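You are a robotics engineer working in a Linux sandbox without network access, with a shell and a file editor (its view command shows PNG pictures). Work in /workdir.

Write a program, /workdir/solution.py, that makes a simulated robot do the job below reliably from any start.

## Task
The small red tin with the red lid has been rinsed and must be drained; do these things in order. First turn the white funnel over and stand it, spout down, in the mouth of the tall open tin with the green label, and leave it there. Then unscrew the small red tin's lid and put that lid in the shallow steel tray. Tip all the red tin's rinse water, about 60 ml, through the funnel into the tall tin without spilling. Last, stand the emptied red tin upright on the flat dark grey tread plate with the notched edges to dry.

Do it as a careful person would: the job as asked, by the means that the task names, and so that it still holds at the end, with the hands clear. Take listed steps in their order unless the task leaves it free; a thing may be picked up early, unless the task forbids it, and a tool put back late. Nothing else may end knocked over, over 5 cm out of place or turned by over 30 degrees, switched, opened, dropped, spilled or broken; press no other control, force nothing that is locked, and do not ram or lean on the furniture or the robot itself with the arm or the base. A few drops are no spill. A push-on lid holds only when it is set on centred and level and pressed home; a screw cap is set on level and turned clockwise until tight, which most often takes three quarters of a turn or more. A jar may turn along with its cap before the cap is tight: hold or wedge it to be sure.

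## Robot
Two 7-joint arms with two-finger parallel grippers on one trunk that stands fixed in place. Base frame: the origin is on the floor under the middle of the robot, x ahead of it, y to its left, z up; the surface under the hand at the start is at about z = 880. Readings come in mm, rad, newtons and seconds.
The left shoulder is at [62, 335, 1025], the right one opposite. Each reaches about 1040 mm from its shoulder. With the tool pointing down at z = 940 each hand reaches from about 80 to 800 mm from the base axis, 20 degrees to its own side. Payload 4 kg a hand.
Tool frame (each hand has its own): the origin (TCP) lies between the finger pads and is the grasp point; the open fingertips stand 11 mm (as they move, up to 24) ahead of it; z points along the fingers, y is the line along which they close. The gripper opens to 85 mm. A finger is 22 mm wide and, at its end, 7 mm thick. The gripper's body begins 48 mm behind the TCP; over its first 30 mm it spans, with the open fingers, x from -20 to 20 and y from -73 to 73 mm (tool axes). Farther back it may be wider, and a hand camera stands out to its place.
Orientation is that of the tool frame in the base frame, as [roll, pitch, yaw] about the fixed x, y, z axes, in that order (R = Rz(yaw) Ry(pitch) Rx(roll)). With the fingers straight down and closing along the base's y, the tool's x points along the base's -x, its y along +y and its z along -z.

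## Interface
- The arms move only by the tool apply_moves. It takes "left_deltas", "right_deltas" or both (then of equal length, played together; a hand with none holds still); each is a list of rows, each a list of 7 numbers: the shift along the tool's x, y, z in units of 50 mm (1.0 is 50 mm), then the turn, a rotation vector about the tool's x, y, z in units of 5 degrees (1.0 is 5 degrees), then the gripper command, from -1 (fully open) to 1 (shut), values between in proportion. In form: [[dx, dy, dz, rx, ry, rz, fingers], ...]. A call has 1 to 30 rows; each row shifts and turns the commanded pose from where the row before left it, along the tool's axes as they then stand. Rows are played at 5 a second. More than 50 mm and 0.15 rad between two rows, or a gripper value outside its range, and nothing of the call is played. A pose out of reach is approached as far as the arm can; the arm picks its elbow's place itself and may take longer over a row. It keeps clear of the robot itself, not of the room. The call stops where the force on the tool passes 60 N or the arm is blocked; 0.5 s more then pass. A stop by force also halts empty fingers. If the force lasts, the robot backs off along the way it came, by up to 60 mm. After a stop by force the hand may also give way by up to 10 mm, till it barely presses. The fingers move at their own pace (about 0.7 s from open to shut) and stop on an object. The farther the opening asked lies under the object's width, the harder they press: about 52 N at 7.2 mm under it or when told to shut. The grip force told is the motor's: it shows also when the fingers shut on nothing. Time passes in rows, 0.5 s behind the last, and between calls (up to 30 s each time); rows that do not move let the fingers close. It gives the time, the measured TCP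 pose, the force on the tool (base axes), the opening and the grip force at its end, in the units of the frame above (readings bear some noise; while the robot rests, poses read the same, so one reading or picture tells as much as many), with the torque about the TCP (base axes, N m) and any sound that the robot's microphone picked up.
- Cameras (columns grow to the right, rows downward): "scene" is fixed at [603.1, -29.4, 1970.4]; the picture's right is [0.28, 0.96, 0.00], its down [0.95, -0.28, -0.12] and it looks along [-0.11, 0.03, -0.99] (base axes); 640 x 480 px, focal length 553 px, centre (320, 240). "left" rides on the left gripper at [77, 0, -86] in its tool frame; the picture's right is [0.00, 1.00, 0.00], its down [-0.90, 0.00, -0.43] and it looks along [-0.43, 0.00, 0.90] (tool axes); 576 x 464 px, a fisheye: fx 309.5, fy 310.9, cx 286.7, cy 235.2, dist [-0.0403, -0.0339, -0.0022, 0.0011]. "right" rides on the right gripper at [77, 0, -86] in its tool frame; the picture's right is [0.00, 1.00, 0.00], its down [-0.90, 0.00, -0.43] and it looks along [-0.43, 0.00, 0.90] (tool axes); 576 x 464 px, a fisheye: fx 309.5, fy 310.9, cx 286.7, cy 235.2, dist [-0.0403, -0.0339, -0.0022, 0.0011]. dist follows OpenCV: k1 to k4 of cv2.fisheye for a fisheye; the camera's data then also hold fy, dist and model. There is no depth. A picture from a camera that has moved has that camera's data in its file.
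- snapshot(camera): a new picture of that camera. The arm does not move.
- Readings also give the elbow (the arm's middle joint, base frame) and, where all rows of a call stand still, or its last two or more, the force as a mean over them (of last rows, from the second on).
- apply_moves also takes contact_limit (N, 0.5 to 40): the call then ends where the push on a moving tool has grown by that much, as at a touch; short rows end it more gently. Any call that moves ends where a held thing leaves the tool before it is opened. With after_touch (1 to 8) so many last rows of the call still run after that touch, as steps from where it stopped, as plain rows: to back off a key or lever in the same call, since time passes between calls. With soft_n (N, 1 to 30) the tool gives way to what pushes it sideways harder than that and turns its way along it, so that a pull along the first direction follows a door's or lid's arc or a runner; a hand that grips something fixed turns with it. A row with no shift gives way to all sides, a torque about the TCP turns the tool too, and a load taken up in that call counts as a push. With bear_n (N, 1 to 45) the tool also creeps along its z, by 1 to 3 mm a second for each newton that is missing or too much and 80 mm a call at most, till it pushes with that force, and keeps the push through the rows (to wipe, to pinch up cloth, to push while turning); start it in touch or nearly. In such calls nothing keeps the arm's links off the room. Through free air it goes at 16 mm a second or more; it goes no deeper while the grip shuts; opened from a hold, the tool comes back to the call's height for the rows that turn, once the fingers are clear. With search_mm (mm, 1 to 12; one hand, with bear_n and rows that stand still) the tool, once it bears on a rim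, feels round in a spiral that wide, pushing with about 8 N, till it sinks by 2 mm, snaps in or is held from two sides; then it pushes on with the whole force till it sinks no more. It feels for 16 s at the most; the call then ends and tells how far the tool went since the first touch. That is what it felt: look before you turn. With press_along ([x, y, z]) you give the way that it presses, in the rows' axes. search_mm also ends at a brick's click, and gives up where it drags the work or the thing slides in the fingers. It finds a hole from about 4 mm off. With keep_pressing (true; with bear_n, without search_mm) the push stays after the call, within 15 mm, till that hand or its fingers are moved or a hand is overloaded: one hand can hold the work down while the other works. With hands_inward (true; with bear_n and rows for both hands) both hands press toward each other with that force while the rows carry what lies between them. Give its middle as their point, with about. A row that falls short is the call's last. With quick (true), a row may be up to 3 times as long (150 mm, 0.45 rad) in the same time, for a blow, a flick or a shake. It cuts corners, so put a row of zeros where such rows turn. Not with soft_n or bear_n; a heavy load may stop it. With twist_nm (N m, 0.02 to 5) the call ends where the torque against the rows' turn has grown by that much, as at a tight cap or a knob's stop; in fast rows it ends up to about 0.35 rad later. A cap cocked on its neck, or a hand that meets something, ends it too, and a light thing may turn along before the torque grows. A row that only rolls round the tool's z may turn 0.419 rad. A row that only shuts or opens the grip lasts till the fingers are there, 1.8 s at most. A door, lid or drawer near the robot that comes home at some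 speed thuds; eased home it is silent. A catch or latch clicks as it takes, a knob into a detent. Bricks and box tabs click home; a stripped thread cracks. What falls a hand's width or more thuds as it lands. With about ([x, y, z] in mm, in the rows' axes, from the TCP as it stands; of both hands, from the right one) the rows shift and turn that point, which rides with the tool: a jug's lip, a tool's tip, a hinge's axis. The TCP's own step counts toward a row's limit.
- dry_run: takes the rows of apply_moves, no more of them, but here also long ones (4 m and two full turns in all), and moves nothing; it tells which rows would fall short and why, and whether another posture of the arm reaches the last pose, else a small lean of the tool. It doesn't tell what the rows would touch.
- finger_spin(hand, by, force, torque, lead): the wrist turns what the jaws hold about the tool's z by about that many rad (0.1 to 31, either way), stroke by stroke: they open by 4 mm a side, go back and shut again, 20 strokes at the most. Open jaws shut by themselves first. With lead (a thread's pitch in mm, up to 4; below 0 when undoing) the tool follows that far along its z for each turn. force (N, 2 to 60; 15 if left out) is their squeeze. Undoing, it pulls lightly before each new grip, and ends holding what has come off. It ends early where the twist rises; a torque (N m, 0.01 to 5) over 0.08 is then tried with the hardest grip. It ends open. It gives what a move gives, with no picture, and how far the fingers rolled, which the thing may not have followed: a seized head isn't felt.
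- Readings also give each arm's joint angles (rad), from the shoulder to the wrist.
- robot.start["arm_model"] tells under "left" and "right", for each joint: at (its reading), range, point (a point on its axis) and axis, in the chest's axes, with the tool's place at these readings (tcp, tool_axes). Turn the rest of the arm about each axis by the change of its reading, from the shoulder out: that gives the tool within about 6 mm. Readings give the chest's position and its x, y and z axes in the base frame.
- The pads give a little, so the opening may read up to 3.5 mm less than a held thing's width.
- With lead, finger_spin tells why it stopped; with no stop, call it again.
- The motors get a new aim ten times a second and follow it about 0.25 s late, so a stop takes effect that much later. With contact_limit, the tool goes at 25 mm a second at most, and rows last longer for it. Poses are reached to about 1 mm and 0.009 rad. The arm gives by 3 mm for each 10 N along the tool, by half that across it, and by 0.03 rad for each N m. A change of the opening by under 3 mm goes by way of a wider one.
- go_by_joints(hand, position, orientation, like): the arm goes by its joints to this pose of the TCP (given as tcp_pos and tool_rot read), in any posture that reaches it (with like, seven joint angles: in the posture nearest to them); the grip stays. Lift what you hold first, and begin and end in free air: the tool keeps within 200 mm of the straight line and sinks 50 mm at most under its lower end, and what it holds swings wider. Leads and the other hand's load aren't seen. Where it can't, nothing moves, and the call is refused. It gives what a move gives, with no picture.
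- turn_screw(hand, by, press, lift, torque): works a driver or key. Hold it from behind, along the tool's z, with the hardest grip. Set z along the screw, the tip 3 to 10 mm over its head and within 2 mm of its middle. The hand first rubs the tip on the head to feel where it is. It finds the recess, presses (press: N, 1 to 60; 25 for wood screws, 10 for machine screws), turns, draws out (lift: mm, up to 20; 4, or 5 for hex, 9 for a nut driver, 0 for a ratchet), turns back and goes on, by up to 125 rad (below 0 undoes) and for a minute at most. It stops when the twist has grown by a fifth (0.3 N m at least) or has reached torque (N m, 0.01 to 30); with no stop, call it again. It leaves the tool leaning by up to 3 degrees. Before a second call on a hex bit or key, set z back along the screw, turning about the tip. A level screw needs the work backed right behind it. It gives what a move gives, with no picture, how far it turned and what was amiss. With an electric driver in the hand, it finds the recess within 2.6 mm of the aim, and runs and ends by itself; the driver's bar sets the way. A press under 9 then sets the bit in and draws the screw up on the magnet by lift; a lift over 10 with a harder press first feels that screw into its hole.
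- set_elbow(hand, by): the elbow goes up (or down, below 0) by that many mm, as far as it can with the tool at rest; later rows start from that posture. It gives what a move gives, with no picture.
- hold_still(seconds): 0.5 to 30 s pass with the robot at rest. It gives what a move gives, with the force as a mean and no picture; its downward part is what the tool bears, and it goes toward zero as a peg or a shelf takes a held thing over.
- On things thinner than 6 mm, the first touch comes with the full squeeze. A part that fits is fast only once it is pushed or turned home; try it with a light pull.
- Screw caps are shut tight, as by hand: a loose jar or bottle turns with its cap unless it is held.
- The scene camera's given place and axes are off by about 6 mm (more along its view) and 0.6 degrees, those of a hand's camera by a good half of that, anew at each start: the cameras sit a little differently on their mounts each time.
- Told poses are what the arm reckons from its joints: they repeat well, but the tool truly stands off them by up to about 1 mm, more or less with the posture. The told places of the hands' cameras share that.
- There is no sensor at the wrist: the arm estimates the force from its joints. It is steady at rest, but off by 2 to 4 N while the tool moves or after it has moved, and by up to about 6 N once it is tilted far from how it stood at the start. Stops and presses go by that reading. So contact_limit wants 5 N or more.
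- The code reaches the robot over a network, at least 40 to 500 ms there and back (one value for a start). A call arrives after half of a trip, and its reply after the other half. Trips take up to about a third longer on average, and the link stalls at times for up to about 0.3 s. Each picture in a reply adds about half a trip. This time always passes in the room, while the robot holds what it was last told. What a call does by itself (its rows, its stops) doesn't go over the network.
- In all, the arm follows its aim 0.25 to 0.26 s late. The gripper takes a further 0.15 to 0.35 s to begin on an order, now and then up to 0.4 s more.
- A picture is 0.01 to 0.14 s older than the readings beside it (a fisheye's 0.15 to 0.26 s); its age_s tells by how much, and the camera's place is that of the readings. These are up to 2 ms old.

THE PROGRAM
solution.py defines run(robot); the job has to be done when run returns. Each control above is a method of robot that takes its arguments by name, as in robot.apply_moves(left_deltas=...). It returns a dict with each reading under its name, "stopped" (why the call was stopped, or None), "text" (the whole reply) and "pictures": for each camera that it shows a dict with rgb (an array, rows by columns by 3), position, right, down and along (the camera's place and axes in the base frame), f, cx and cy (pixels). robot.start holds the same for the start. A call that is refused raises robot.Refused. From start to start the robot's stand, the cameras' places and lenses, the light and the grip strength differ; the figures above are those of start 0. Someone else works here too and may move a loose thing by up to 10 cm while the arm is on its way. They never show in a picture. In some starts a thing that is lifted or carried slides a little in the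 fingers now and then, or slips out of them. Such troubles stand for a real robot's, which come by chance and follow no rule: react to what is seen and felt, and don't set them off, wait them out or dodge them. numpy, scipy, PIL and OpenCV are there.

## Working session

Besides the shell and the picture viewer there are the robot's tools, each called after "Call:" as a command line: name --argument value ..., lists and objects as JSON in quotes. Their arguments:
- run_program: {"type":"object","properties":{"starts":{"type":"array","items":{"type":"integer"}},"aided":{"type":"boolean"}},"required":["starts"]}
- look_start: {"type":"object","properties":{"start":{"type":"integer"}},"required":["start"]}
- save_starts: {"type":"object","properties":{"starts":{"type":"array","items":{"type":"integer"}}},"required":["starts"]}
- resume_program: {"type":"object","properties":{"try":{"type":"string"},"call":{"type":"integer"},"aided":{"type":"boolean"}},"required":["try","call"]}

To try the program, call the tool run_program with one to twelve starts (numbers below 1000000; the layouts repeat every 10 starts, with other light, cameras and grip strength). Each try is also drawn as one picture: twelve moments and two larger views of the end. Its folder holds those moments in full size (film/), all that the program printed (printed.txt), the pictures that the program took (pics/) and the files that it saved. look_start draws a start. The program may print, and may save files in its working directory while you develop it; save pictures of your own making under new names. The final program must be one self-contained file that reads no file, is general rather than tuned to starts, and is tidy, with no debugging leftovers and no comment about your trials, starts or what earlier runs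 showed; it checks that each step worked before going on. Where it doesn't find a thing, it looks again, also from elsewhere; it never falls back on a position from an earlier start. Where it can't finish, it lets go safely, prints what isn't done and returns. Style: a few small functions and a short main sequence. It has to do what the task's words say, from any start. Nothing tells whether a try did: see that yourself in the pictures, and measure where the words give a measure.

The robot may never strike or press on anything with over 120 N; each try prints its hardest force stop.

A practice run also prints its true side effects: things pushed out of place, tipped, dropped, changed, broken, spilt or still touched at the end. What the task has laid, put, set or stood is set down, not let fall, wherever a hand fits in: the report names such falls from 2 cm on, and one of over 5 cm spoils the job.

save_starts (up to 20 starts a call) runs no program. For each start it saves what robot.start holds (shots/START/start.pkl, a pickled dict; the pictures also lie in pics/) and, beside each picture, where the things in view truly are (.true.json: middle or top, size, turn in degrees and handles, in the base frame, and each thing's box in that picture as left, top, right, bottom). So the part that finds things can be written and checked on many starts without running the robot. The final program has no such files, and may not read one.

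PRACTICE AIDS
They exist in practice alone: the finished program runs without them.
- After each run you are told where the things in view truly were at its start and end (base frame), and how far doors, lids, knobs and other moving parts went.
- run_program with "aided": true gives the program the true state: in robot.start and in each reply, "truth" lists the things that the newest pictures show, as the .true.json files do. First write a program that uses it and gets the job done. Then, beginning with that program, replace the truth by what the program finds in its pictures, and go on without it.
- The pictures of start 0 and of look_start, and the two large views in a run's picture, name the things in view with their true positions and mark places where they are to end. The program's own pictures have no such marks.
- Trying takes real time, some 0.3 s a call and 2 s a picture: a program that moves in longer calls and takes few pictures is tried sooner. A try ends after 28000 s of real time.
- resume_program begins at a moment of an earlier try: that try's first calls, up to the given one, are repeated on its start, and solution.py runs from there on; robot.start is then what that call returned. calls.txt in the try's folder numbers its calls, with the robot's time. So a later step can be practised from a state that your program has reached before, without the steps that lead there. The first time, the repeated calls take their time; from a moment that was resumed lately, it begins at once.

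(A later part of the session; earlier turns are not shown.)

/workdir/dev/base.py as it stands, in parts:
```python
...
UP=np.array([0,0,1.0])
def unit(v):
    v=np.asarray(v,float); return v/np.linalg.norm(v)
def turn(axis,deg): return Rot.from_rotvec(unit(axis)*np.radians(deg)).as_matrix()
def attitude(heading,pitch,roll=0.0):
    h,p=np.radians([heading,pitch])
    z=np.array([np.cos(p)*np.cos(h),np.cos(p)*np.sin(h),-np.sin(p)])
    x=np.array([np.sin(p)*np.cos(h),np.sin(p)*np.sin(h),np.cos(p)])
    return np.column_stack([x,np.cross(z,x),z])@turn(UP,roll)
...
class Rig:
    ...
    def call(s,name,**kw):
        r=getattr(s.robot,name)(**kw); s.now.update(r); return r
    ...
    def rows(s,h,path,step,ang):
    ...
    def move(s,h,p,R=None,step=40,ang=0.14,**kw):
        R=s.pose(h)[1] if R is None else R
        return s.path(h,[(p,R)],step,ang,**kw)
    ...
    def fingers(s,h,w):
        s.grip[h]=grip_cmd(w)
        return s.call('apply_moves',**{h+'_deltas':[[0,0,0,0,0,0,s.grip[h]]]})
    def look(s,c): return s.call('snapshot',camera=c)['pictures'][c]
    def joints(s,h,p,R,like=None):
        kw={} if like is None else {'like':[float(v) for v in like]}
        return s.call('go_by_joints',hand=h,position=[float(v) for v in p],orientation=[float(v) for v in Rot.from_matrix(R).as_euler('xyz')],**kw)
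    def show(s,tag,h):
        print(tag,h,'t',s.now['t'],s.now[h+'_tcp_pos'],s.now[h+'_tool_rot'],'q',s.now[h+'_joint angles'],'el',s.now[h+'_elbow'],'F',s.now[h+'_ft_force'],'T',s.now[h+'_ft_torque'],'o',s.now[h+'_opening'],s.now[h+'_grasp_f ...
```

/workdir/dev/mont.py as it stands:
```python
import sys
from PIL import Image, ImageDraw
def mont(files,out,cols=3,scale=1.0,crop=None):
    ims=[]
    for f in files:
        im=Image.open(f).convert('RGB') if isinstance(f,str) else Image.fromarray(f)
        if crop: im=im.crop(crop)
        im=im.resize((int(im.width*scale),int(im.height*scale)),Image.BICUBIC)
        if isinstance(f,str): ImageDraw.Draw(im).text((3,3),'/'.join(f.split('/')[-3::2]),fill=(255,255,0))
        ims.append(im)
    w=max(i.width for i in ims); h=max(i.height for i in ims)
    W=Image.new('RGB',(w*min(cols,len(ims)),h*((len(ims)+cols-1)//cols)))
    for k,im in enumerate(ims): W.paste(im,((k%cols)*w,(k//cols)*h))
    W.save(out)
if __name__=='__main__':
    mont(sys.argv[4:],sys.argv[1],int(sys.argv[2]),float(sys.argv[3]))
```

View /tmp/m.png

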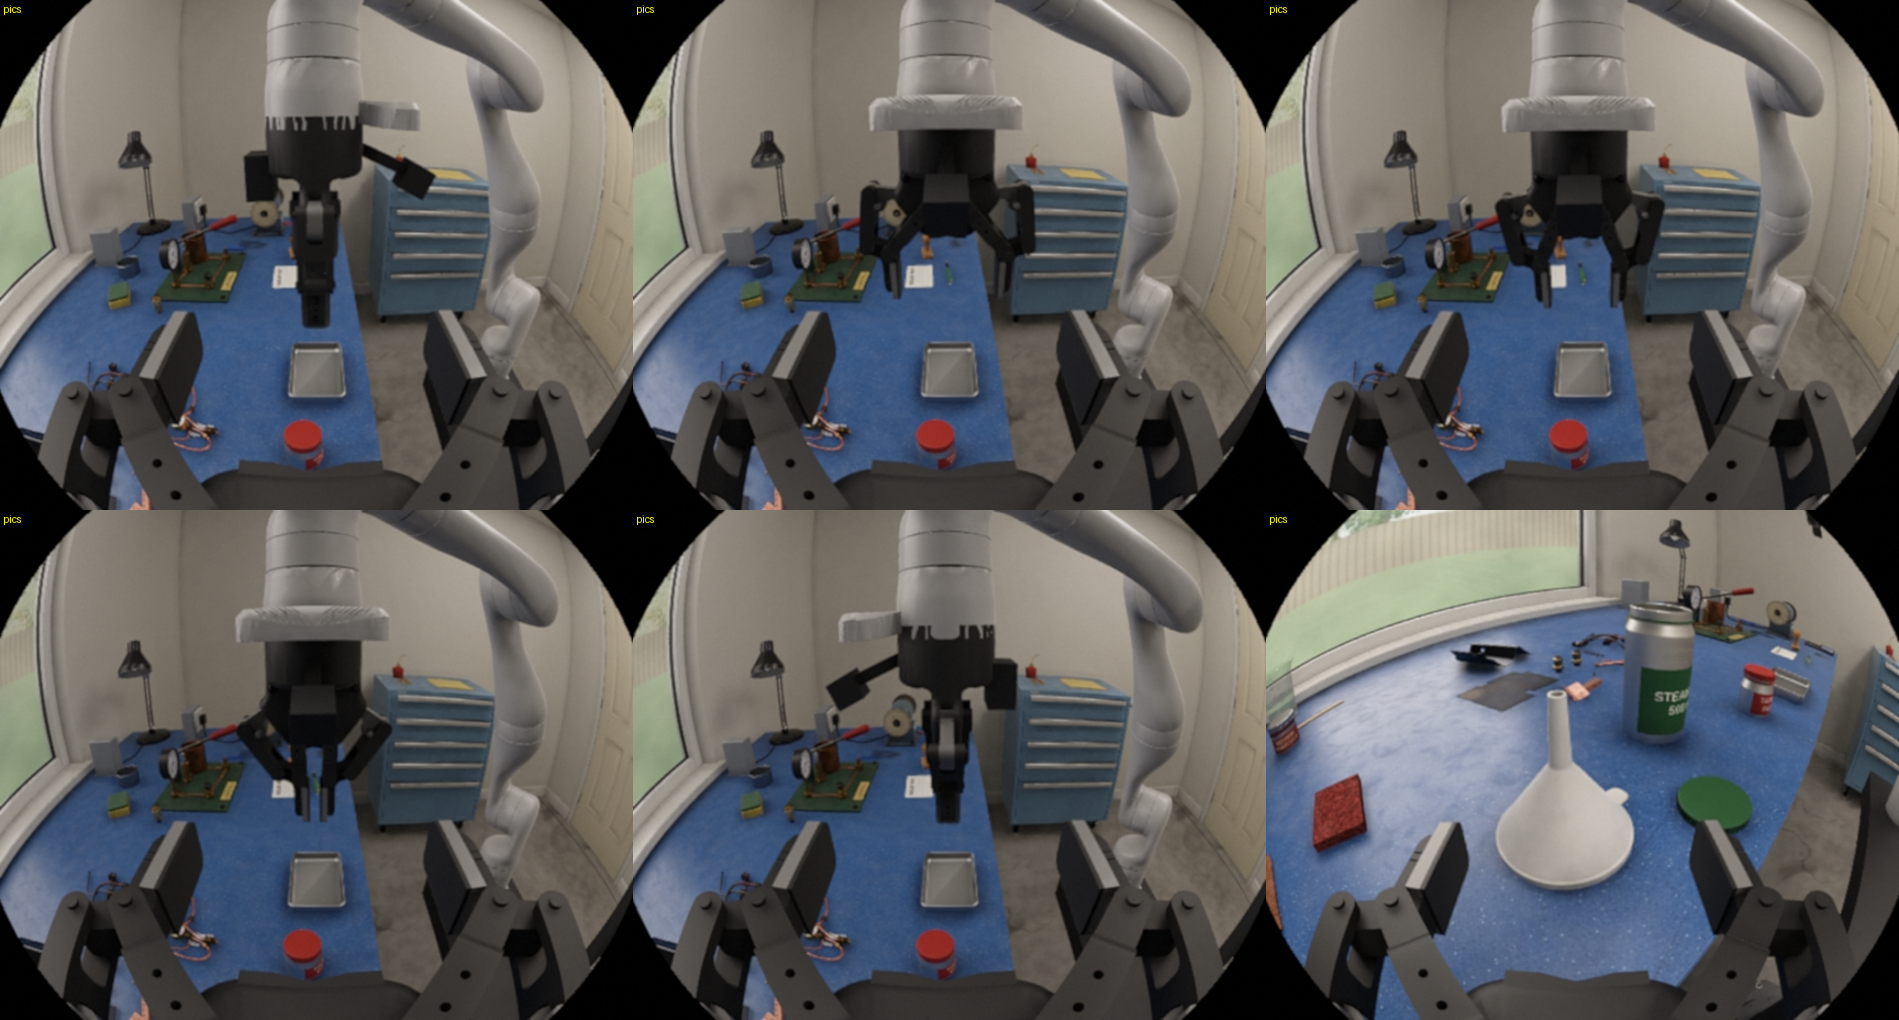

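```bash
cd /workdir/dev; cat > cam.py <<'EOF'
import numpy as np, cv2, json
def project(pic,P):
    d=np.asarray(P,float)-pic['position']
    x,y,z=d@pic['right'],d@pic['down'],d@pic['along']
    if pic.get('model')=='fisheye':
        r=np.hypot(x,y)+1e-9; t=np.arctan2(r,z); k=pic['dist']; t2=np.minimum(t,1.35)**2
        s=t*(1+t2*(k[0]+t2*(k[1]+t2*(k[2]+t2*k[3]))))/r
    else: s=1/np.maximum(z,1e-6)
    return np.stack([pic['cx']+pic['f']*x*s,pic['cy']+pic.get('fy',pic['f'])*y*s],-1)
def rays(pic,uv):
    uv=np.asarray(uv,float)
    x=(uv[...,0]-pic['cx'])/pic['f']; y=(uv[...,1]-pic['cy'])/pic.get('fy',pic['f'])
    if pic.get('model')=='fisheye':
        r=np.hypot(x,y)+1e-9; k=pic['dist']; t=r.copy()
        for _ in range(12):
            t2=np.minimum(t,1.35)**2; t=r/(1+t2*(k[0]+t2*(k[1]+t2*(k[2]+t2*k[3]))))
        x,y,z=x*np.sin(t)/r,y*np.sin(t)/r,np.cos(t)
    else: z=np.ones_like(x)
    d=x[...,None]*pic['right']+y[...,None]*pic['down']+z[...,None]*pic['along']
    return d/np.linalg.norm(d,axis=-1,keepdims=True)
def load(path):
    path=path.replace('.png','').replace('.json','')
    d=json.load(open(path+'.json'))
    for k in ('position','right','down','along','dist'):
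        if k in d: d[k]=np.array(d[k],float)
    d['rgb']=cv2.imread(path+'.png')[:,:,::-1].copy()
    return d
def ortho(pic,o,a,b,ar,br,s=3,grid=20):
    A,B=np.meshgrid(np.arange(ar[0],ar[1],1/s),np.arange(br[1],br[0],-1/s))
    P=np.array(o,float)+A[...,None]*np.array(a,float)+B[...,None]*np.array(b,float)
    uv=project(pic,P).astype(np.float32)
    im=cv2.remap(pic['rgb'],uv[...,0],uv[...,1],cv2.INTER_CUBIC)
    if grid:
        ov=im.copy()
        for v in range(int(np.ceil(ar[0]/grid)*grid),ar[1],grid):
            x=int((v-ar[0])*s); cv2.line(ov,(x,0),(x,im.shape[0]),(255,255,0),1)
        for v in range(int(np.ceil(br[0]/grid)*grid),br[1],grid):
            y=int((br[1]-v)*s); cv2.line(ov,(0,y),(im.shape[1],y),(255,255,0),1)
        im=cv2.addWeighted(im,.7,ov,.3,0)
        for v in range(int(np.ceil(ar[0]/grid)*grid),ar[1],grid): cv2.putText(im,str(v),(int((v-ar[0])*s)+1,10),0,.35,(255,255,0))
        for v in range(int(np.ceil(br[0]/grid)*grid),br[1],grid): cv2.putText(im,str(v),(0,int((br[1]-v)*s)-1),0,.35,(255,255,0))
    return im
EOF
python3 -c "
from cam import *; from mont import mont
d='../runs/002_start0/pics/'
def br(p): p['rgb']=(255*(p['rgb']/255.)**.6).astype('uint8'); return p
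a=ortho(br(load(d+'005_left')),[450.6,-120.5,1199.8],[-1,0,0],[0,0,1],(-90,110),(-30,200),2.4)
b=ortho(br(load(d+'010_left')),[450.1,-120.1,1200.8],[-1,0,0],[0,0,1],(-100,100),(-30,200),2.4)
c=ortho(br(load(d+'013_left')),[450.1,-120.1,1200.8],[-1,0,0],[0,0,1],(-100,100),(-30,200),2.4)
p=load(d+'022_left'); print(p['position'])
v=np.array([500,250,0])-p['position']*[1,1,0]; v/=np.linalg.norm(v); r=np.cross(v,[0,0,1])
e=ortho(p,[500,250,880],r,[0,0,1],(-80,80),(-45,135),3,10)
mont([a,b,c,e],'/tmp/m.png',4)
"
```

```text
[ 349.   378.8 1089.9]
```

View /tmp/m.png

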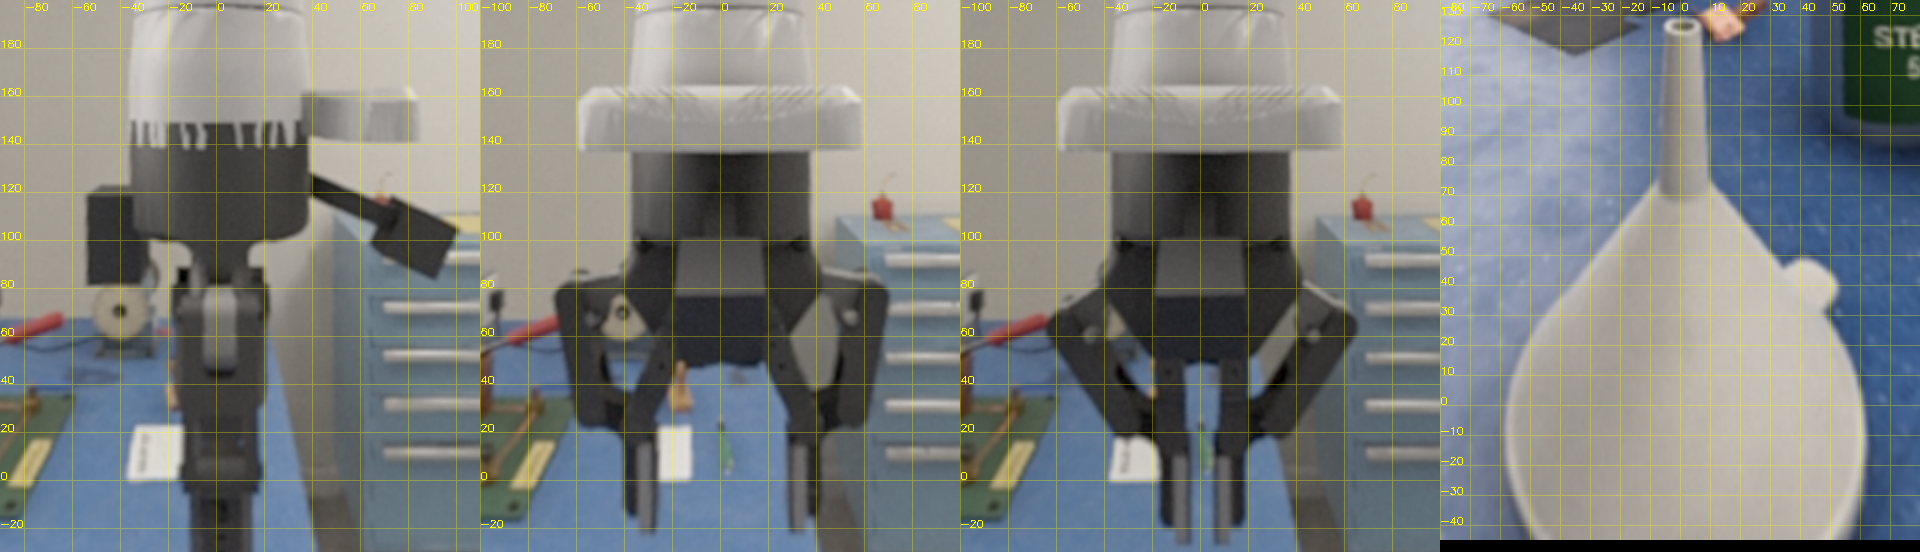

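```bash
cd /workdir/dev; cat > kin.py <<'EOF'
class Arm:
    def __init__(s,start,hand):
        m=start['arm_model'][hand]; C=np.array(start['chest axes']).T; o=np.array(start['chest position'])
        s.at=np.array(m['at']); s.low,s.high=np.array(m['range']).T
        s.points=np.array(m['point'])@C.T+o; s.axes=np.array([unit(C@a) for a in m['axis']])
        s.tcp=C@m['tcp']+o; s.tool=C@np.array(m['tool_axes']).T
    def chain(s,q):
        R,t=np.eye(3),np.zeros(3); P=[];A=[]
        for p,a,d in zip(s.points,s.axes,q-s.at):
            P.append(R@p+t); A.append(R@a)
            Q=cv2.Rodrigues(a*d)[0]; t=t+R@(p-Q@p); R=R@Q
        return R@s.tcp+t,R@s.tool,np.array(P),np.array(A)
    def solve(s,p,R,q,rounds=40,ease=0.0):
        q=np.array(q,float); mid=(s.low+s.high)/2; half=(s.high-s.low)/2
        for i in range(rounds):
            t,Q,P,A=s.chain(q)
            e=np.r_[(p-t)/300,cv2.Rodrigues(R@Q.T)[0].ravel()]
            err=np.linalg.norm(e)
            if err<2e-3 and (not ease or i>rounds-8): return q
            J=np.vstack([np.cross(A,t-P).T/300,A.T])
            Ji=J.T@np.linalg.inv(J@J.T+1e-3*np.eye(6))
            d=Ji@e
            if ease and i<rounds-8:
                g=-((q-mid)/half)**7*ease+0.15*ease*np.r_[np.cross(A[:3],P[3]-P[:3])[:,2]/420,0,0,0,0]
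                d+=g-Ji@(J@g)
            q=np.clip(q+d*min(1,0.4/(np.abs(d).max()+1e-9)),s.low,s.high)
        return None
    def margin(s,q): return float(np.minimum(q-s.low,s.high-q).min())
EOF
cat > k1.py <<'EOF'
exec(open('base.py').read()); exec(open('kin.py').read())
import pickle
np.set_printoptions(precision=2,suppress=True,linewidth=200)
st=pickle.load(open('../shots/0/start.pkl','rb'))
L,Rr=Arm(st,'left'),Arm(st,'right')
for q in ([0.021, 0.274, 0.157, 1.789, -1.539, 1.703, 2.068],[1.274, -1.084, 1.957, 2.531, -1.082, 0.485, 2.749]): print(L.chain(np.array(q))[0])
print(Rr.chain(np.array([0.77, 0.354, 0.485, 0.951, -0.168, 1.873, -0.365]))[0])
rng=np.random.default_rng(0)
def sols(arm,name,p,R):
    out=[]
    for i in range(30):
        q0=np.array([.5,.3,0,1.5,0,1,0])+rng.normal(size=7)*[.4,.3,.4,.3,1.5,1,1.5]
        q=arm.solve(np.array(p,float),R,np.clip(q0,arm.low,arm.high),60,0.5)
        if q is not None and arm.chain(q)[2][3][2]>1150 and abs(q[2])<1.8 and not any(np.abs(q-o)[4:].max()<1.0 for o in out): out.append(q)
    print(name,p)
    for q in out: print('    ',q,'m %.2f'%arm.margin(q),'elbow',arm.chain(q)[2][3].round())
if __name__=='__main__':
    for h in (0,-60,-90): sols(L,f'spout h{h}',[500,250,983],attitude(h,90))
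    for h in (-60,-90): sols(L,f'offer h{h}',[520,110,1230],attitude(h,0))
    for h in (56,86): sols(Rr,f'take h{h}',[480,20,1230],attitude(h,0))
    for r in (-90,90): sols(Rr,f'seat r{r}',[505,30,1070],attitude(20,56,r))
    for h in (-20,-45,-60): sols(L,f'hold h{h}',[470,-130,908],attitude(h,22))
    for h in (-90,-45,0): sols(Rr,f'lid h{h}',[470,-130,963],attitude(h,90))
    for h in (-30,-60):
      for t in (0,-60,-125,60,125):
        f=attitude(h,0)[:,2]; sols(L,f'pour h{h} t{t}',[550,50,1150],turn(f,t)@attitude(h,22))
    for h in (-20,-45): sols(L,f'plate h{h}',[801,93,913],attitude(h,22))
EOF
time python3 k1.py
```

```text
[ 449.77   59.33 1279.76]
[400.52 330.26 999.31]
[ 449.17 -119.27 1200.71]
spout h0 [500, 250, 983]
     [ 0.51  0.4   0.48  1.6  -0.2   1.19  0.01] m 0.85 elbow [ 209.  254. 1411.]
     [-0.56  0.85 -1.47  1.56 -2.3  -1.5   2.21] m 0.54 elbow [ 317.  505. 1308.]
     [ 1.    0.87  1.63  1.61  2.27 -1.59 -2.49] m 0.45 elbow [ 247.   63. 1291.]
spout h-60 [500, 250, 983]
     [ 0.03  0.4  -0.21  1.58  0.09  1.17  0.79] m 0.87 elbow [ 221.  330. 1414.]
     [-0.4   0.54 -0.91  1.57 -2.7  -1.25 -2.68] m 0.36 elbow [ 253.  420. 1388.]
     [ 0.98  0.74  1.46  1.61  2.4  -1.46 -1.56] m 0.58 elbow [ 229.   95. 1330.]
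spout h-90 [500, 250, 983]
     [ 0.98  0.74  1.45  1.61  2.41 -1.46 -1.04] m 0.59 elbow [ 228.   97. 1332.]
     [ 0.03  0.4  -0.2   1.58  0.09  1.17  1.31] m 0.87 elbow [ 221.  330. 1414.]
     [-0.52  0.68 -1.21  1.56 -2.5  -1.36 -2.34] m 0.56 elbow [ 281.  467. 1356.]
offer h-60 [520, 110, 1230]
     [-0.14  0.18  0.02  2.12 -1.82  1.31  2.33] m 0.41 elbow [ 133.  346. 1439.]
     [-0.31  0.18 -0.17  2.12  1.33 -1.27 -0.8 ] m 0.42 elbow [ 131.  358. 1439.]
     [ 2.   -1.06  1.25  2.15  0.27 -0.05  0.71] m 0.38 elbow [ 220.  657. 1236.]
     [ 2.04 -1.14  1.18  2.15  2.01  0.12 -1.  ] m 0.38 elbow [ 240.  665. 1205.]
offer h-90 [520, 110, 1230]
     [-0.67  0.63 -0.77  1.61 -1.2   1.37  2.05] m 0.67 elbow [ 246.  488. 1368.]
     [-0.59  0.58 -0.62  1.61  1.88 -1.45 -1.07] m 0.59 elbow [ 246.  463. 1378.]
take h56 [480, 20, 1230]
     [ 2.49 -1.08  1.12  2.26  2.5   0.74 -1.58] m 0.27 elbow [ 358. -547. 1228.]
     [-0.42  0.15 -0.86  2.22  0.77 -0.84 -0.44] m 0.31 elbow [ 110. -361. 1441.]
     [ 1.64  0.31  1.58  2.27 -2.22  1.25  2.27] m 0.26 elbow [  63. -197. 1424.]
     [-0.78  0.57 -1.59  2.21 -2.88  0.56 -2.79] m 0.17 elbow [ 209. -493. 1383.]
take h86 [480, 20, 1230]
     [-0.36  0.44 -0.64  1.83  1.6  -1.18 -0.91] m 0.70 elbow [ 223. -398. 1407.]
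     [ 0.07  0.36 -0.05  1.85 -1.67  1.42  2.22] m 0.62 elbow [ 209. -326. 1418.]
seat r-90 [505, 30, 1070]
     [0.83 0.28 0.03 1.63 0.37 0.73 0.9 ] m 0.90 elbow [ 141. -248. 1429.]
     [ 0.35  0.35 -0.64  1.61 -2.43 -0.84 -2.51] m 0.55 elbow [ 193. -289. 1422.]
seat r90 [505, 30, 1070]
     [-1.5  -0.74 -1.54  1.6   2.19 -1.01  1.95] m 0.86 elbow [  28.  -43. 1331.]
     [ 0.15  0.44 -0.97  1.6  -2.24 -0.94  0.5 ] m 0.82 elbow [ 232. -312. 1409.]
     [ 0.78  0.28 -0.04  1.62  0.4   0.74 -2.27] m 0.78 elbow [ 146. -252. 1429.]
hold h-20 [470, -130, 908]
     [ 1.82  1.    0.94  2.09 -0.59 -0.46 -0.5 ] m 0.44 elbow [ -21.  -18. 1247.]
     [1.84 1.03 0.98 2.09 2.61 0.43 2.57] m 0.44 elbow [ -29.  -22. 1238.]
     [ 0.7   0.95 -0.74  2.04  2.23  1.45 -2.54] m 0.49 elbow [ 324.  115. 1273.]
hold h-45 [470, -130, 908]
     [ 0.18  1.16 -1.11  2.23  2.78  1.3  -2.12] m 0.28 elbow [ 439.  271. 1197.]
     [ 1.03  0.75  0.19  2.26 -0.05 -1.03 -0.13] m 0.27 elbow [ 212.   88. 1333.]
hold h-60 [470, -130, 908]
     [ 1.35  1.01  1.01  2.25 -2.59  1.41  2.32] m 0.29 elbow [ 148.  -19. 1243.]
     [ 0.81  0.75  0.2   2.23  0.46 -1.08 -0.22] m 0.30 elbow [ 262.  124. 1331.]
     [ 0.23  0.87 -0.62  2.21 -2.95  0.89 -2.69] m 0.10 elbow [ 373.  264. 1299.]
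lid h-90 [470, -130, 963]
     [ 0.64  0.43  0.28  1.6  -0.13  1.13 -1.9 ] m 0.91 elbow [ 204. -229. 1407.]
     [ 1.22  0.74  1.37  1.62  2.4  -1.4   1.81] m 0.64 elbow [ 169.  -62. 1330.]
     [-0.26  0.81 -1.34  1.57 -2.35 -1.4   0.42] m 0.64 elbow [ 347. -416. 1320.]
lid h-45 [470, -130, 963]
     [ 0.35  0.43 -0.15  1.59  0.07  1.13 -1.3 ] m 0.92 elbow [ 226. -275. 1407.]
     [-0.26  0.81 -1.35  1.57 -2.34 -1.41  1.2 ] m 0.63 elbow [ 349. -417. 1318.]
lid h0 [470, -130, 963]
     [ 2.8  -0.87  1.66  1.62 -2.27 -1.47  1.93] m 0.25 elbow [ 364. -425. 1300.]
     [ 0.49  0.42  0.06  1.6  -0.03  1.12 -0.43] m 0.92 elbow [ 215. -254. 1408.]
     [ 0.81  0.45  0.52  1.61  2.9  -1.15  2.91] m 0.14 elbow [ 193. -201. 1403.]
     [ 1.25  0.98  1.69  1.62  2.17 -1.64 -2.71] m 0.35 elbow [ 184.   -1. 1256.]
pour h-30 t0 [550, 50, 1150]
     [ 2.31 -0.42  1.47  2.16  2.12  0.53 -1.9 ] m 0.37 elbow [ 179.  443. 1412.]
     [ 0.37  0.05 -0.15  2.13  0.02 -0.22 -0.01] m 0.40 elbow [  81.  328. 1445.]
     [-0.69  0.36 -1.5   2.11 -0.96 -0.47  1.16] m 0.42 elbow [ 163.  430. 1420.]
     [ 1.87  0.38  1.75  2.16 -2.03  0.57  1.87] m 0.37 elbow [  25.  173. 1414.]
pour h-30 t-60 [550, 50, 1150]
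     [ 0.46  0.19  0.35  2.21 -2.14  0.93  1.39] m 0.32 elbow [ 137.  298. 1437.]
     [ 2.24 -0.77  1.52  2.22  3.03  0.39  2.94] m 0.03 elbow [ 246.  549. 1332.]
     [-0.82  0.62 -1.42  2.17  0.33 -0.4  -0.72] m 0.36 elbow [ 216.  512. 1371.]
     [ 2.39 -1.23  1.16  2.22  2.23  0.76 -2.3 ] m 0.31 elbow [ 354.  593. 1172.]
pour h-30 t-125 [550, 50, 1150]
     [-0.08  0.57 -0.35  2.34 -2.49  1.47  0.99] m 0.19 elbow [ 283.  354. 1381.]
     [-0.38  0.7  -0.79  2.33  0.63 -1.3  -1.92] m 0.20 elbow [ 305.  437. 1350.]
pour h-30 t60 [550, 50, 1150]
     [ 1.1   0.19  0.28  2.21  2.21  0.8  -1.51] m 0.32 elbow [ 102.  260. 1438.]
     [ 0.52  0.22 -0.39  2.19 -0.97 -0.93  1.75] m 0.34 elbow [ 139.  291. 1436.]
     [-1.42 -1.24 -1.08  2.18 -2.16  0.86  2.24] m 0.35 elbow [  -8.  -63. 1158.]
     [ 1.95  0.69  1.66  2.23 -2.98  0.4  -2.9 ] m 0.07 elbow [ -29.   73. 1346.]
     [-1.29 -0.59 -1.65  2.17 -0.12 -0.4   0.57] m 0.36 elbow [ -18.  103. 1371.]
pour h-30 t125 [550, 50, 1150]
     [ 1.08  0.54  0.31  2.36  2.52  1.48 -0.98] m 0.17 elbow [ 168.  140. 1384.]
     [ 1.68  0.92  1.29  2.38 -0.44 -1.08  1.5 ] m 0.15 elbow [  34.   -9. 1274.]
pour h-60 t0 [550, 50, 1150]
     [-0.1   0.21 -0.22  1.94 -1.52  0.81  2.01] m 0.59 elbow [ 146.  344. 1436.]
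     [ 2.21 -0.82  1.43  1.97  0.75  0.21  0.08] m 0.56 elbow [ 251.  567. 1316.]
     [ 0.27  0.2   0.21  1.95  1.58 -0.91 -1.13] m 0.58 elbow [ 143.  313. 1437.]
pour h-60 t-60 [550, 50, 1150]
     [-0.4   0.52 -0.51  1.76 -1.37  1.12  1.11] m 0.77 elbow [ 247.  415. 1392.]
     [-0.79  1.19 -1.69  1.75  0.14  0.45 -0.02] m 0.78 elbow [ 325.  613. 1189.]
     [-0.13  0.46 -0.11  1.77  1.66 -1.3  -2.01] m 0.75 elbow [ 246.  359. 1401.]
pour h-60 t-125 [550, 50, 1150]
     [-0.39  0.76 -0.52  1.9  -1.68  1.35  0.51] m 0.63 elbow [ 324.  445. 1332.]
     [-0.46  0.79 -0.63  1.89  1.5  -1.28 -2.62] m 0.43 elbow [ 324.  467. 1322.]
pour h-60 t60 [550, 50, 1150]
     [-0.68  0.98 -1.8   2.23  2.47  0.83 -0.59] m 0.30 elbow [ 320.  557. 1266.]
     [ 2.3  -0.45  1.72  2.29  0.09 -0.56  1.46] m 0.24 elbow [ 187.  453. 1407.]
     [-0.01  0.16 -0.35  2.25 -2.57  0.7  -2.39] m 0.28 elbow [ 127.  336. 1440.]
     [ 1.13  0.19  0.97  2.28  0.77 -0.86  0.45] m 0.25 elbow [ 104.  255. 1437.]
pour h-60 t125 [550, 50, 1150]
     [-0.03  0.57 -0.42  2.4  -2.71  1.5  -0.88] m 0.13 elbow [ 283.  343. 1381.]
     [ 0.09  0.54 -0.26  2.4   0.43 -1.54  2.18] m 0.13 elbow [ 274.  316. 1387.]
plate h-20 [801, 93, 913]
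     [ 0.9   1.17  1.09  1.73 -2.66  0.89  1.92] m 0.39 elbow [ 310.   32. 1185.]
     [ 0.34  0.87  0.09  1.7   0.15 -0.63 -0.15] m 0.83 elbow [ 367.  228. 1294.]
plate h-45 [801, 93, 913]
     [-0.44  1.23 -1.01  1.49  0.7  -0.12  0.4 ] m 0.97 elbow [ 413.  506. 1172.]
     [ 0.13  0.94  0.12  1.52  1.09 -0.82 -0.71] m 1.01 elbow [ 399.  291. 1272.]
     [ 0.32  0.98  0.46  1.53 -2.14  1.01  2.3 ] m 0.76 elbow [ 394.  224. 1257.]
     [-0.45  1.24 -1.04  1.49 -2.59  0.11 -2.57] m 0.46 elbow [ 413.  510. 1167.]
real	0m10.202s
user	0m9.668s
sys	0m0.183s
```

```bash
cd /workdir/dev; cat > e2.py <<'EOF'
def truth(r,name):
    return [t for t in (r['truth']['things'] if isinstance(r['truth'],dict) else r['truth']) if t['name']==name]
def run(robot):
    g=Rig(robot)
    f=np.array(truth(robot.start,'funnel')[0]['centre'])+[0,10,0]; T=np.array(truth(robot.start,'steam oil tin')[0]['centre'])
    r=g.joints('left',[f[0],f[1],1120],attitude(-90,90),[0.03,0.4,-0.2,1.58,0.09,1.17,1.31]); g.show('hover','left'); print(r['text'][:200])
    g.fingers('left',50); g.look('left')
    g.move('left',[f[0],f[1],983]); g.look('left')
    g.fingers('left',0); g.show('gripped','left'); g.look('left')
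    g.move('left',[f[0],f[1],1180]); g.look('left')
    g.joints('right',[400,-200,1230],attitude(70,0),[-0.36,0.44,-0.64,1.83,1.6,-1.18,-0.91]); g.show('r0','right')
    g.move('left',[540,130,1230],attitude(-90,0)); g.show('offer','left'); g.look('left')
    M=np.array([540,27,1230.]); n=np.array([0,1.,0]); o=np.array([-1.,0,0]); a=np.radians(34)
    z=n*np.cos(a)-o*np.sin(a); rim=M+o*56; R=attitude(56,0)
    r=g.call('dry_run',right_deltas=g.rows('right',[(rim-90*z,R),(rim-2*z,R)],200,1)); print(r)
    g.fingers('right',40)
    g.move('right',rim-90*z,R); g.show('pre','right'); g.look('right')
    g.move('right',rim-2*z,R,step=15); g.show('in','right'); g.look('right')
    g.fingers('right',0); g.show('pinch','right'); g.show('pinch','left'); g.look('right')
    g.fingers('left',50); g.show('rel','right')
    g.move('left',[540,230,1230]); g.look('left'); r=g.call('snapshot',camera='right'); print(truth(r,'funnel'))
    # upright
    Q=turn(UP,20)@turn([1,0,0],-90)
    def pose(Mw): return Mw+Q@(rim-2*z-M),Q@R
    g.move('right',*pose(np.array([T[0],T[1],1200]))); g.show('over','right'); g.look('left'); r=g.call('snapshot',camera='right'); print(truth(r,'funnel'))
    g.move('right',*pose(np.array([T[0],T[1],1078])),step=15); g.show('seat','right'); g.look('left'); r=g.call('snapshot',camera='right'); print(truth(r,'funnel'))
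    g.fingers('right',20); r=g.call('snapshot',camera='right'); print(truth(r,'funnel'))
    p,R=g.pose('right'); g.move('right',p-80*R[:,2],step=15); g.look('left'); r=g.call('snapshot',camera='right'); print(r['truth'])
EOF
cat base.py e2.py > ../solution.py
```

```text
(no output)
```

Call:
run_program --starts '[0]' --aided true

```text
start 0: the program ran to its end; ended at 49 s after 35 calls; force stops 0; side effects: none; picture: runs/003_start0/film.png
truly, at the start (base frame, mm): funnel middle [500.0, 240.0, 942.0], turned -90.0 degrees; steam oil tin middle [550.0, 50.0, 959.0], turned -90.0 degrees; tapping paste tin middle [470.0, -130.0, 914.0], turned -90.0 degrees; tread plate middle [801.0, 93.0, 883.0], turned -90.0 degrees; lid middle [470.0, -130.0, 946.0], turned -90.0 degrees; lid middle [420.0, 130.0, 885.0], turned -90.0 degrees; steel parts tray middle [450.0, -320.0, 891.0], turned -90.0 degrees
truly, at the end (base frame, mm): funnel middle [549.0, 60.0, 1019.0], turned 108.0 degrees; steam oil tin middle [550.0, 50.0, 959.0], turned -90.0 degrees; tapping paste tin middle [470.0, -130.0, 914.0], turned -90.0 degrees; tread plate middle [801.0, 93.0, 883.0], turned -90.0 degrees; lid middle [470.0, -130.0, 946.0], turned -90.0 degrees; lid middle [420.0, 130.0, 885.0], turned -90.0 degrees; copper channel middle [707.0, -3.0, 884.0], turned -90.0 degrees; copper trough middle [706.0, 36.0, 885.0], turned -90.0 degrees; pressure gauge middle [702.0, -167.0, 890.0], turned -89.0 degrees; thick copper pipe middle [694.0, -145.0, 887.0], turned -90.0 degrees; thin copper pipe middle [720.0, -151.0, 882.0], turned -90.0 degrees; union nut on the bent pipe middle [675.0, -214.0, 885.0], turned -90.0 degrees; scouring pad middle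 [690.0, 420.0, 886.0]; steel parts tray middle [450.0, -320.0, 891.0], turned -90.0 degrees; valve adjuster middle [806.0, -20.0, 909.0], turned to 0.0 degrees (shut -180.0, open 180.0); bent copper pipe middle [710.0, -233.0, 887.0], turned -90.0 degrees
truly, parts that move: valve adjuster turns from -180 (shut) to 180 (open) degrees: 0 at the start, 0 to 0 on the way, 0 at the end; valve spindle slides from 0 (shut) to 2 (open) mm: -0 at the start, -0 to -0 on the way, -0 at the end; valve adjuster turns from -180 (shut) to 180 (open) degrees: 0 at the start, 0 to 0 on the way, 0 at the end; valve adjuster turns from -180 (shut) to 180 (open) degrees: -0 at the start, -0 to -0 on the way, -0 at the end
e': [549.0, 60.0, 1019.0], 'size': [135.0, 115.0, 125.0], 'yaw': 108.0, 'tilt': 178, 'foot_top_z': [955.0, 1084.0]}]
[{'name': 'funnel', 'centre': [549.0, 60.0, 1019.0], 'size': [135.0, 115.0, 125.0], 'yaw': 108.0, 'tilt': 178, 'foot_top_z': [955.0, 1084.0]}, {'name': 'steam oil tin', 'centre': [550.0, 50.0, 959.0], 'size': [80.0, 80.0, 158.0], 'yaw': -90.0, 'tilt': 0, 'foot_top_z': [880.0, 1038.0]}, {'name': 'tapping paste tin', 'centre': [470.0, -130.0, 914.0], 'size': [56.0, 56.0, 68.0], 'yaw': -90.0, 'tilt': 0, 'foot_top_z': [880.0, 948.0]}, {'name': 'tread plate', 'centre': [801.0, 93.0, 883.0], 'size': [154.0, 131.0, 5.0], 'yaw': -90.0, 'tilt': 0, 'foot_top_z': [880.0, 885.0]}, {'name': 'lid', 'centre': [470.0, -130.0, 946.0], 'size': [53.0, 53.0, 10.0], 'yaw': -90.0, 'tilt': 0, 'foot_top_z': [941.0, 951.0]}, {'name': 'lid', 'centre': [420.0, 130.0, 885.0], 'size': [76.0, 76.0, 10.0], 'yaw': -90.0, 'tilt': 0, 'foot_top_z': [880.0, 890.0]}, {'name': 'copper channel', 'centre': [707.0, -3.0, 884.0], 'size': [57.0, 29.0, 8.0], 'yaw': -90.0, 'tilt': 1, 'foot_top_z':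 [879.0, 888.0]}, {'name': 'copper trough', 'centre': [706.0, 36.0, 885.0], 'size': [48.0, 63.0, 10.0], 'yaw': -90.0, 'tilt': 1, 'foot_top_z': [879.0, 890.0]}, {'name': 'pressure gauge', 'centre': [702.0, -167.0, 890.0], 'size': [101.0, 162.0, 19.0], 'yaw': -89.0, 'tilt': 5, 'foot_top_z': [873.0, 907.0]}, {'name': 'thick copper pipe', 'centre': [694.0, -145.0, 887.0], 'size': [134.0, 155.0, 15.0], 'yaw': -90.0, 'tilt': 1, 'foot_top_z': [879.0, 896.0]}, {'name': 'thin copper pipe', 'centre': [720.0, -151.0, 882.0], 'size': [47.0, 151.0, 5.0], 'yaw': -90.0, 'tilt': 0, 'foot_top_z': [879.0, 885.0]}, {'name': 'union nut on the bent pipe', 'centre': [675.0, -214.0, 885.0], 'size': [9.0, 12.0, 10.0], 'yaw': -90.0, 'tilt': 1, 'foot_top_z': [880.0, 890.0]}, {'name': 'scouring pad', 'centre': [690.0, 420.0, 886.0], 'corners': [[744.0, 445.0, 886.0], [648.0, 462.0, 886.0], [636.0, 395.0, 886.0], [733.0, 378.0, 886.0]], 'top_z': 892.0}, {'name': 'steel parts tray', 'centre': [450.0, -320.0, 891.0], 'size': [150.0, 100.0, 22.0], 'yaw': -90.0, 'tilt': 0, 'foot_top_z': [880.0, 902.0]}, {'name': 'valve adjuster', 'centre': [806.0, -20.0, 909.0], 'moves': 'turns', 'axis': [0.0, 0.0, -1.0], 'pivot': [806.0, -20.0, 880.0], 'now': 0.0, 'shut_open': [-180.0, 180.0]}, {'name': 'bent copper pipe', 'centre': [710.0, -233.0, 887.0], 'size': [101.0, 77.0, 15.0], 'yaw': -90.0, 'tilt': 1, 'foot_top_z': [879.0, 896.0]}]
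```

```bash
cd /workdir/runs/003_start0; cut -c1-330 printed.txt; ls pics/*.png | tr '\n' ' '; python3 /workdir/dev/mont.py /tmp/m.png 5 0.68 $(ls pics/*.png | tail -n +4 | head -20)
```

```text
hover left t 4.3 [500.0, 250.0, 1120.0] [3.14, 0.002, -1.576] q [0.175, 0.323, -0.003, 1.229, 0.002, 1.592, 1.398] el [193.0, 312.0, 1423.9] F [0.8, 0.2, -0.5] T [-0.1, 0.09, -0.18] o 85.2 0.0
t: 4.3
left_tcp_pos: [500.0, 250.0, 1120.0]
left_tool_rot: [3.14, 0.002, -1.576]
left_ft_force: [0.8, 0.2, -0.5]
left_ft_torque: [-0.1, 0.09, -0.18]
left_opening: 85.2
left_grasp_force: 0.0
left_joint
gripped left t 9.9 [500.5, 250.4, 982.8] [3.14, 0.0, -1.567] q [0.162, 0.387, -0.019, 1.583, 0.009, 1.173, 1.382] el [216.9, 310.1, 1415.0] F [0.5, -0.4, -1.1] T [-0.15, 0.02, -0.09] o 18.3 51.7
r0 right t 23.6 [400.1, -200.0, 1230.2] [1.04, -1.569, -2.964] q [-0.984, 0.147, -0.422, 2.178, 1.759, -1.689, -0.822] el [87.9, -381.9, 1441.0] F [-0.8, 0.3, 0.6] T [0.22, 0.24, -0.31] o 85.2 0.0
offer left t 26.6 [539.2, 130.2, 1230.4] [-0.693, -1.571, 2.26] q [-0.4, 0.567, -0.276, 1.531, -1.361, 1.648, 2.079] el [264.9, 423.1, 1379.9] F [-1.8, 0.3, -1.0] T [0.0, -0.07, 0.37] o 18.3 52.0
{'stopped': None, 'text': 'every row is in reach', 'every row is in reach': '', 'truth': [{'name': 'funnel', 'centre': [540.0, 90.0, 1241.0], 'size': [135.0, 115.0, 125.0], 'yaw': 177.0, 'tilt': 90, 'foot_top_z': [1173.0, 1309.0]}, {'name': 'steam oil tin', 'centre': [550.0, 50.0, 959.0], 'size': [80.0, 80.0, 158.0], 'yaw': -90.
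pre right t 30.2 [433.3, -47.7, 1229.0] [-1.22, -1.571, -0.939] q [-0.654, -0.058, -0.719, 2.368, 1.068, -1.138, -0.717] el [33.0, -318.0, 1445.0] F [-1.1, -0.2, 1.2] T [0.18, 0.25, -0.13] o 39.9 0.1
in right t 32.2 [482.8, 25.9, 1230.2] [-1.094, -1.571, -1.072] q [-0.438, 0.175, -0.911, 2.206, 0.728, -0.813, -0.394] el [118.9, -366.0, 1440.1] F [-2.0, -1.0, 0.1] T [0.18, 0.01, -0.41] o 39.9 0.1
pinch right t 33.9 [482.8, 25.8, 1230.0] [0.941, -1.571, -3.103] q [-0.443, 0.18, -0.911, 2.203, 0.744, -0.815, -0.4] el [120.1, -367.0, 1439.9] F [-3.8, 1.9, 0.3] T [0.27, 0.18, -0.26] o 8.7 51.9
pinch left t 33.9 [540.4, 129.5, 1230.1] [2.62, -1.571, -1.051] q [-0.398, 0.567, -0.276, 1.529, -1.361, 1.644, 2.073] el [264.8, 422.1, 1381.1] F [1.5, -0.5, -0.3] T [0.05, 0.01, 0.45] o 18.3 51.4
rel right t 35.6 [483.4, 25.2, 1230.1] [-1.389, -1.571, -0.778] q [-0.44, 0.175, -0.911, 2.206, 0.73, -0.813, -0.396] el [117.9, -366.1, 1440.1] F [-2.2, -0.7, 1.0] T [0.24, 0.18, -0.41] o 8.4 52.1
[{'name': 'funnel', 'centre': [549.0, 81.0, 1241.0], 'size': [135.0, 115.0, 125.0], 'yaw': -65.0, 'tilt': 90, 'foot_top_z': [1172.0, 1309.0]}]
over right t 42.3 [496.3, 30.0, 1202.2] [2.548, 0.0, 1.918] q [1.501, 0.286, 0.956, 1.295, 3.06, -1.103, -1.841] el [76.8, -207.0, 1427.0] F [-1.1, 0.4, 0.5] T [0.02, 0.06, -0.05] o 8.1 52.4
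[{'name': 'funnel', 'centre': [557.0, 63.0, 1147.0], 'size': [135.0, 115.0, 125.0], 'yaw': 108.0, 'tilt': 170, 'foot_top_z': [1074.0, 1220.0]}]
seat right t 45.2 [496.6, 30.2, 1079.2] [2.548, -0.002, 1.918] q [1.695, 0.459, 1.288, 1.649, 2.69, -0.784, -1.567] el [46.1, -138.2, 1399.0] F [-2.9, 0.7, 0.8] T [-0.01, -0.1, 0.02] o 8.1 51.9
[{'name': 'funnel', 'centre': [558.0, 64.0, 1025.0], 'size': [135.0, 115.0, 125.0], 'yaw': 108.0, 'tilt': 170, 'foot_top_z': [951.0, 1098.0]}]
[{'name': 'funnel', 'centre': [549.0, 60.0, 1019.0], 'size': [135.0, 115.0, 125.0], 'yaw': 108.0, 'tilt': 178, 'foot_top_z': [955.0, 1084.0]}]
[{'name': 'funnel', 'centre': [549.0, 60.0, 1019.0], 'size': [135.0, 115.0, 125.0], 'yaw': 108.0, 'tilt': 178, 'foot_top_z': [955.0, 1084.0]}, {'name': 'steam oil tin', 'centre': [550.0, 50.0, 959.0], 'size': [80.0, 80.0, 158.0], 'yaw': -90.0, 'tilt': 0, 'foot_top_z': [880.0, 1038.0]}, {'name': 'tapping paste tin', 'centre': [47
pics/000_left.png pics/000_right.png pics/000_scene.png pics/004_left.png pics/006_left.png pics/008_left.png pics/011_left.png pics/015_left.png pics/020_right.png pics/022_right.png pics/025_right.png pics/028_left.png pics/029_right.png pics/032_left.png pics/033_right.png pics/035_left.png pics/036_right.png pics/038_right.png pics/041_left.png pics/042_right.png 
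```

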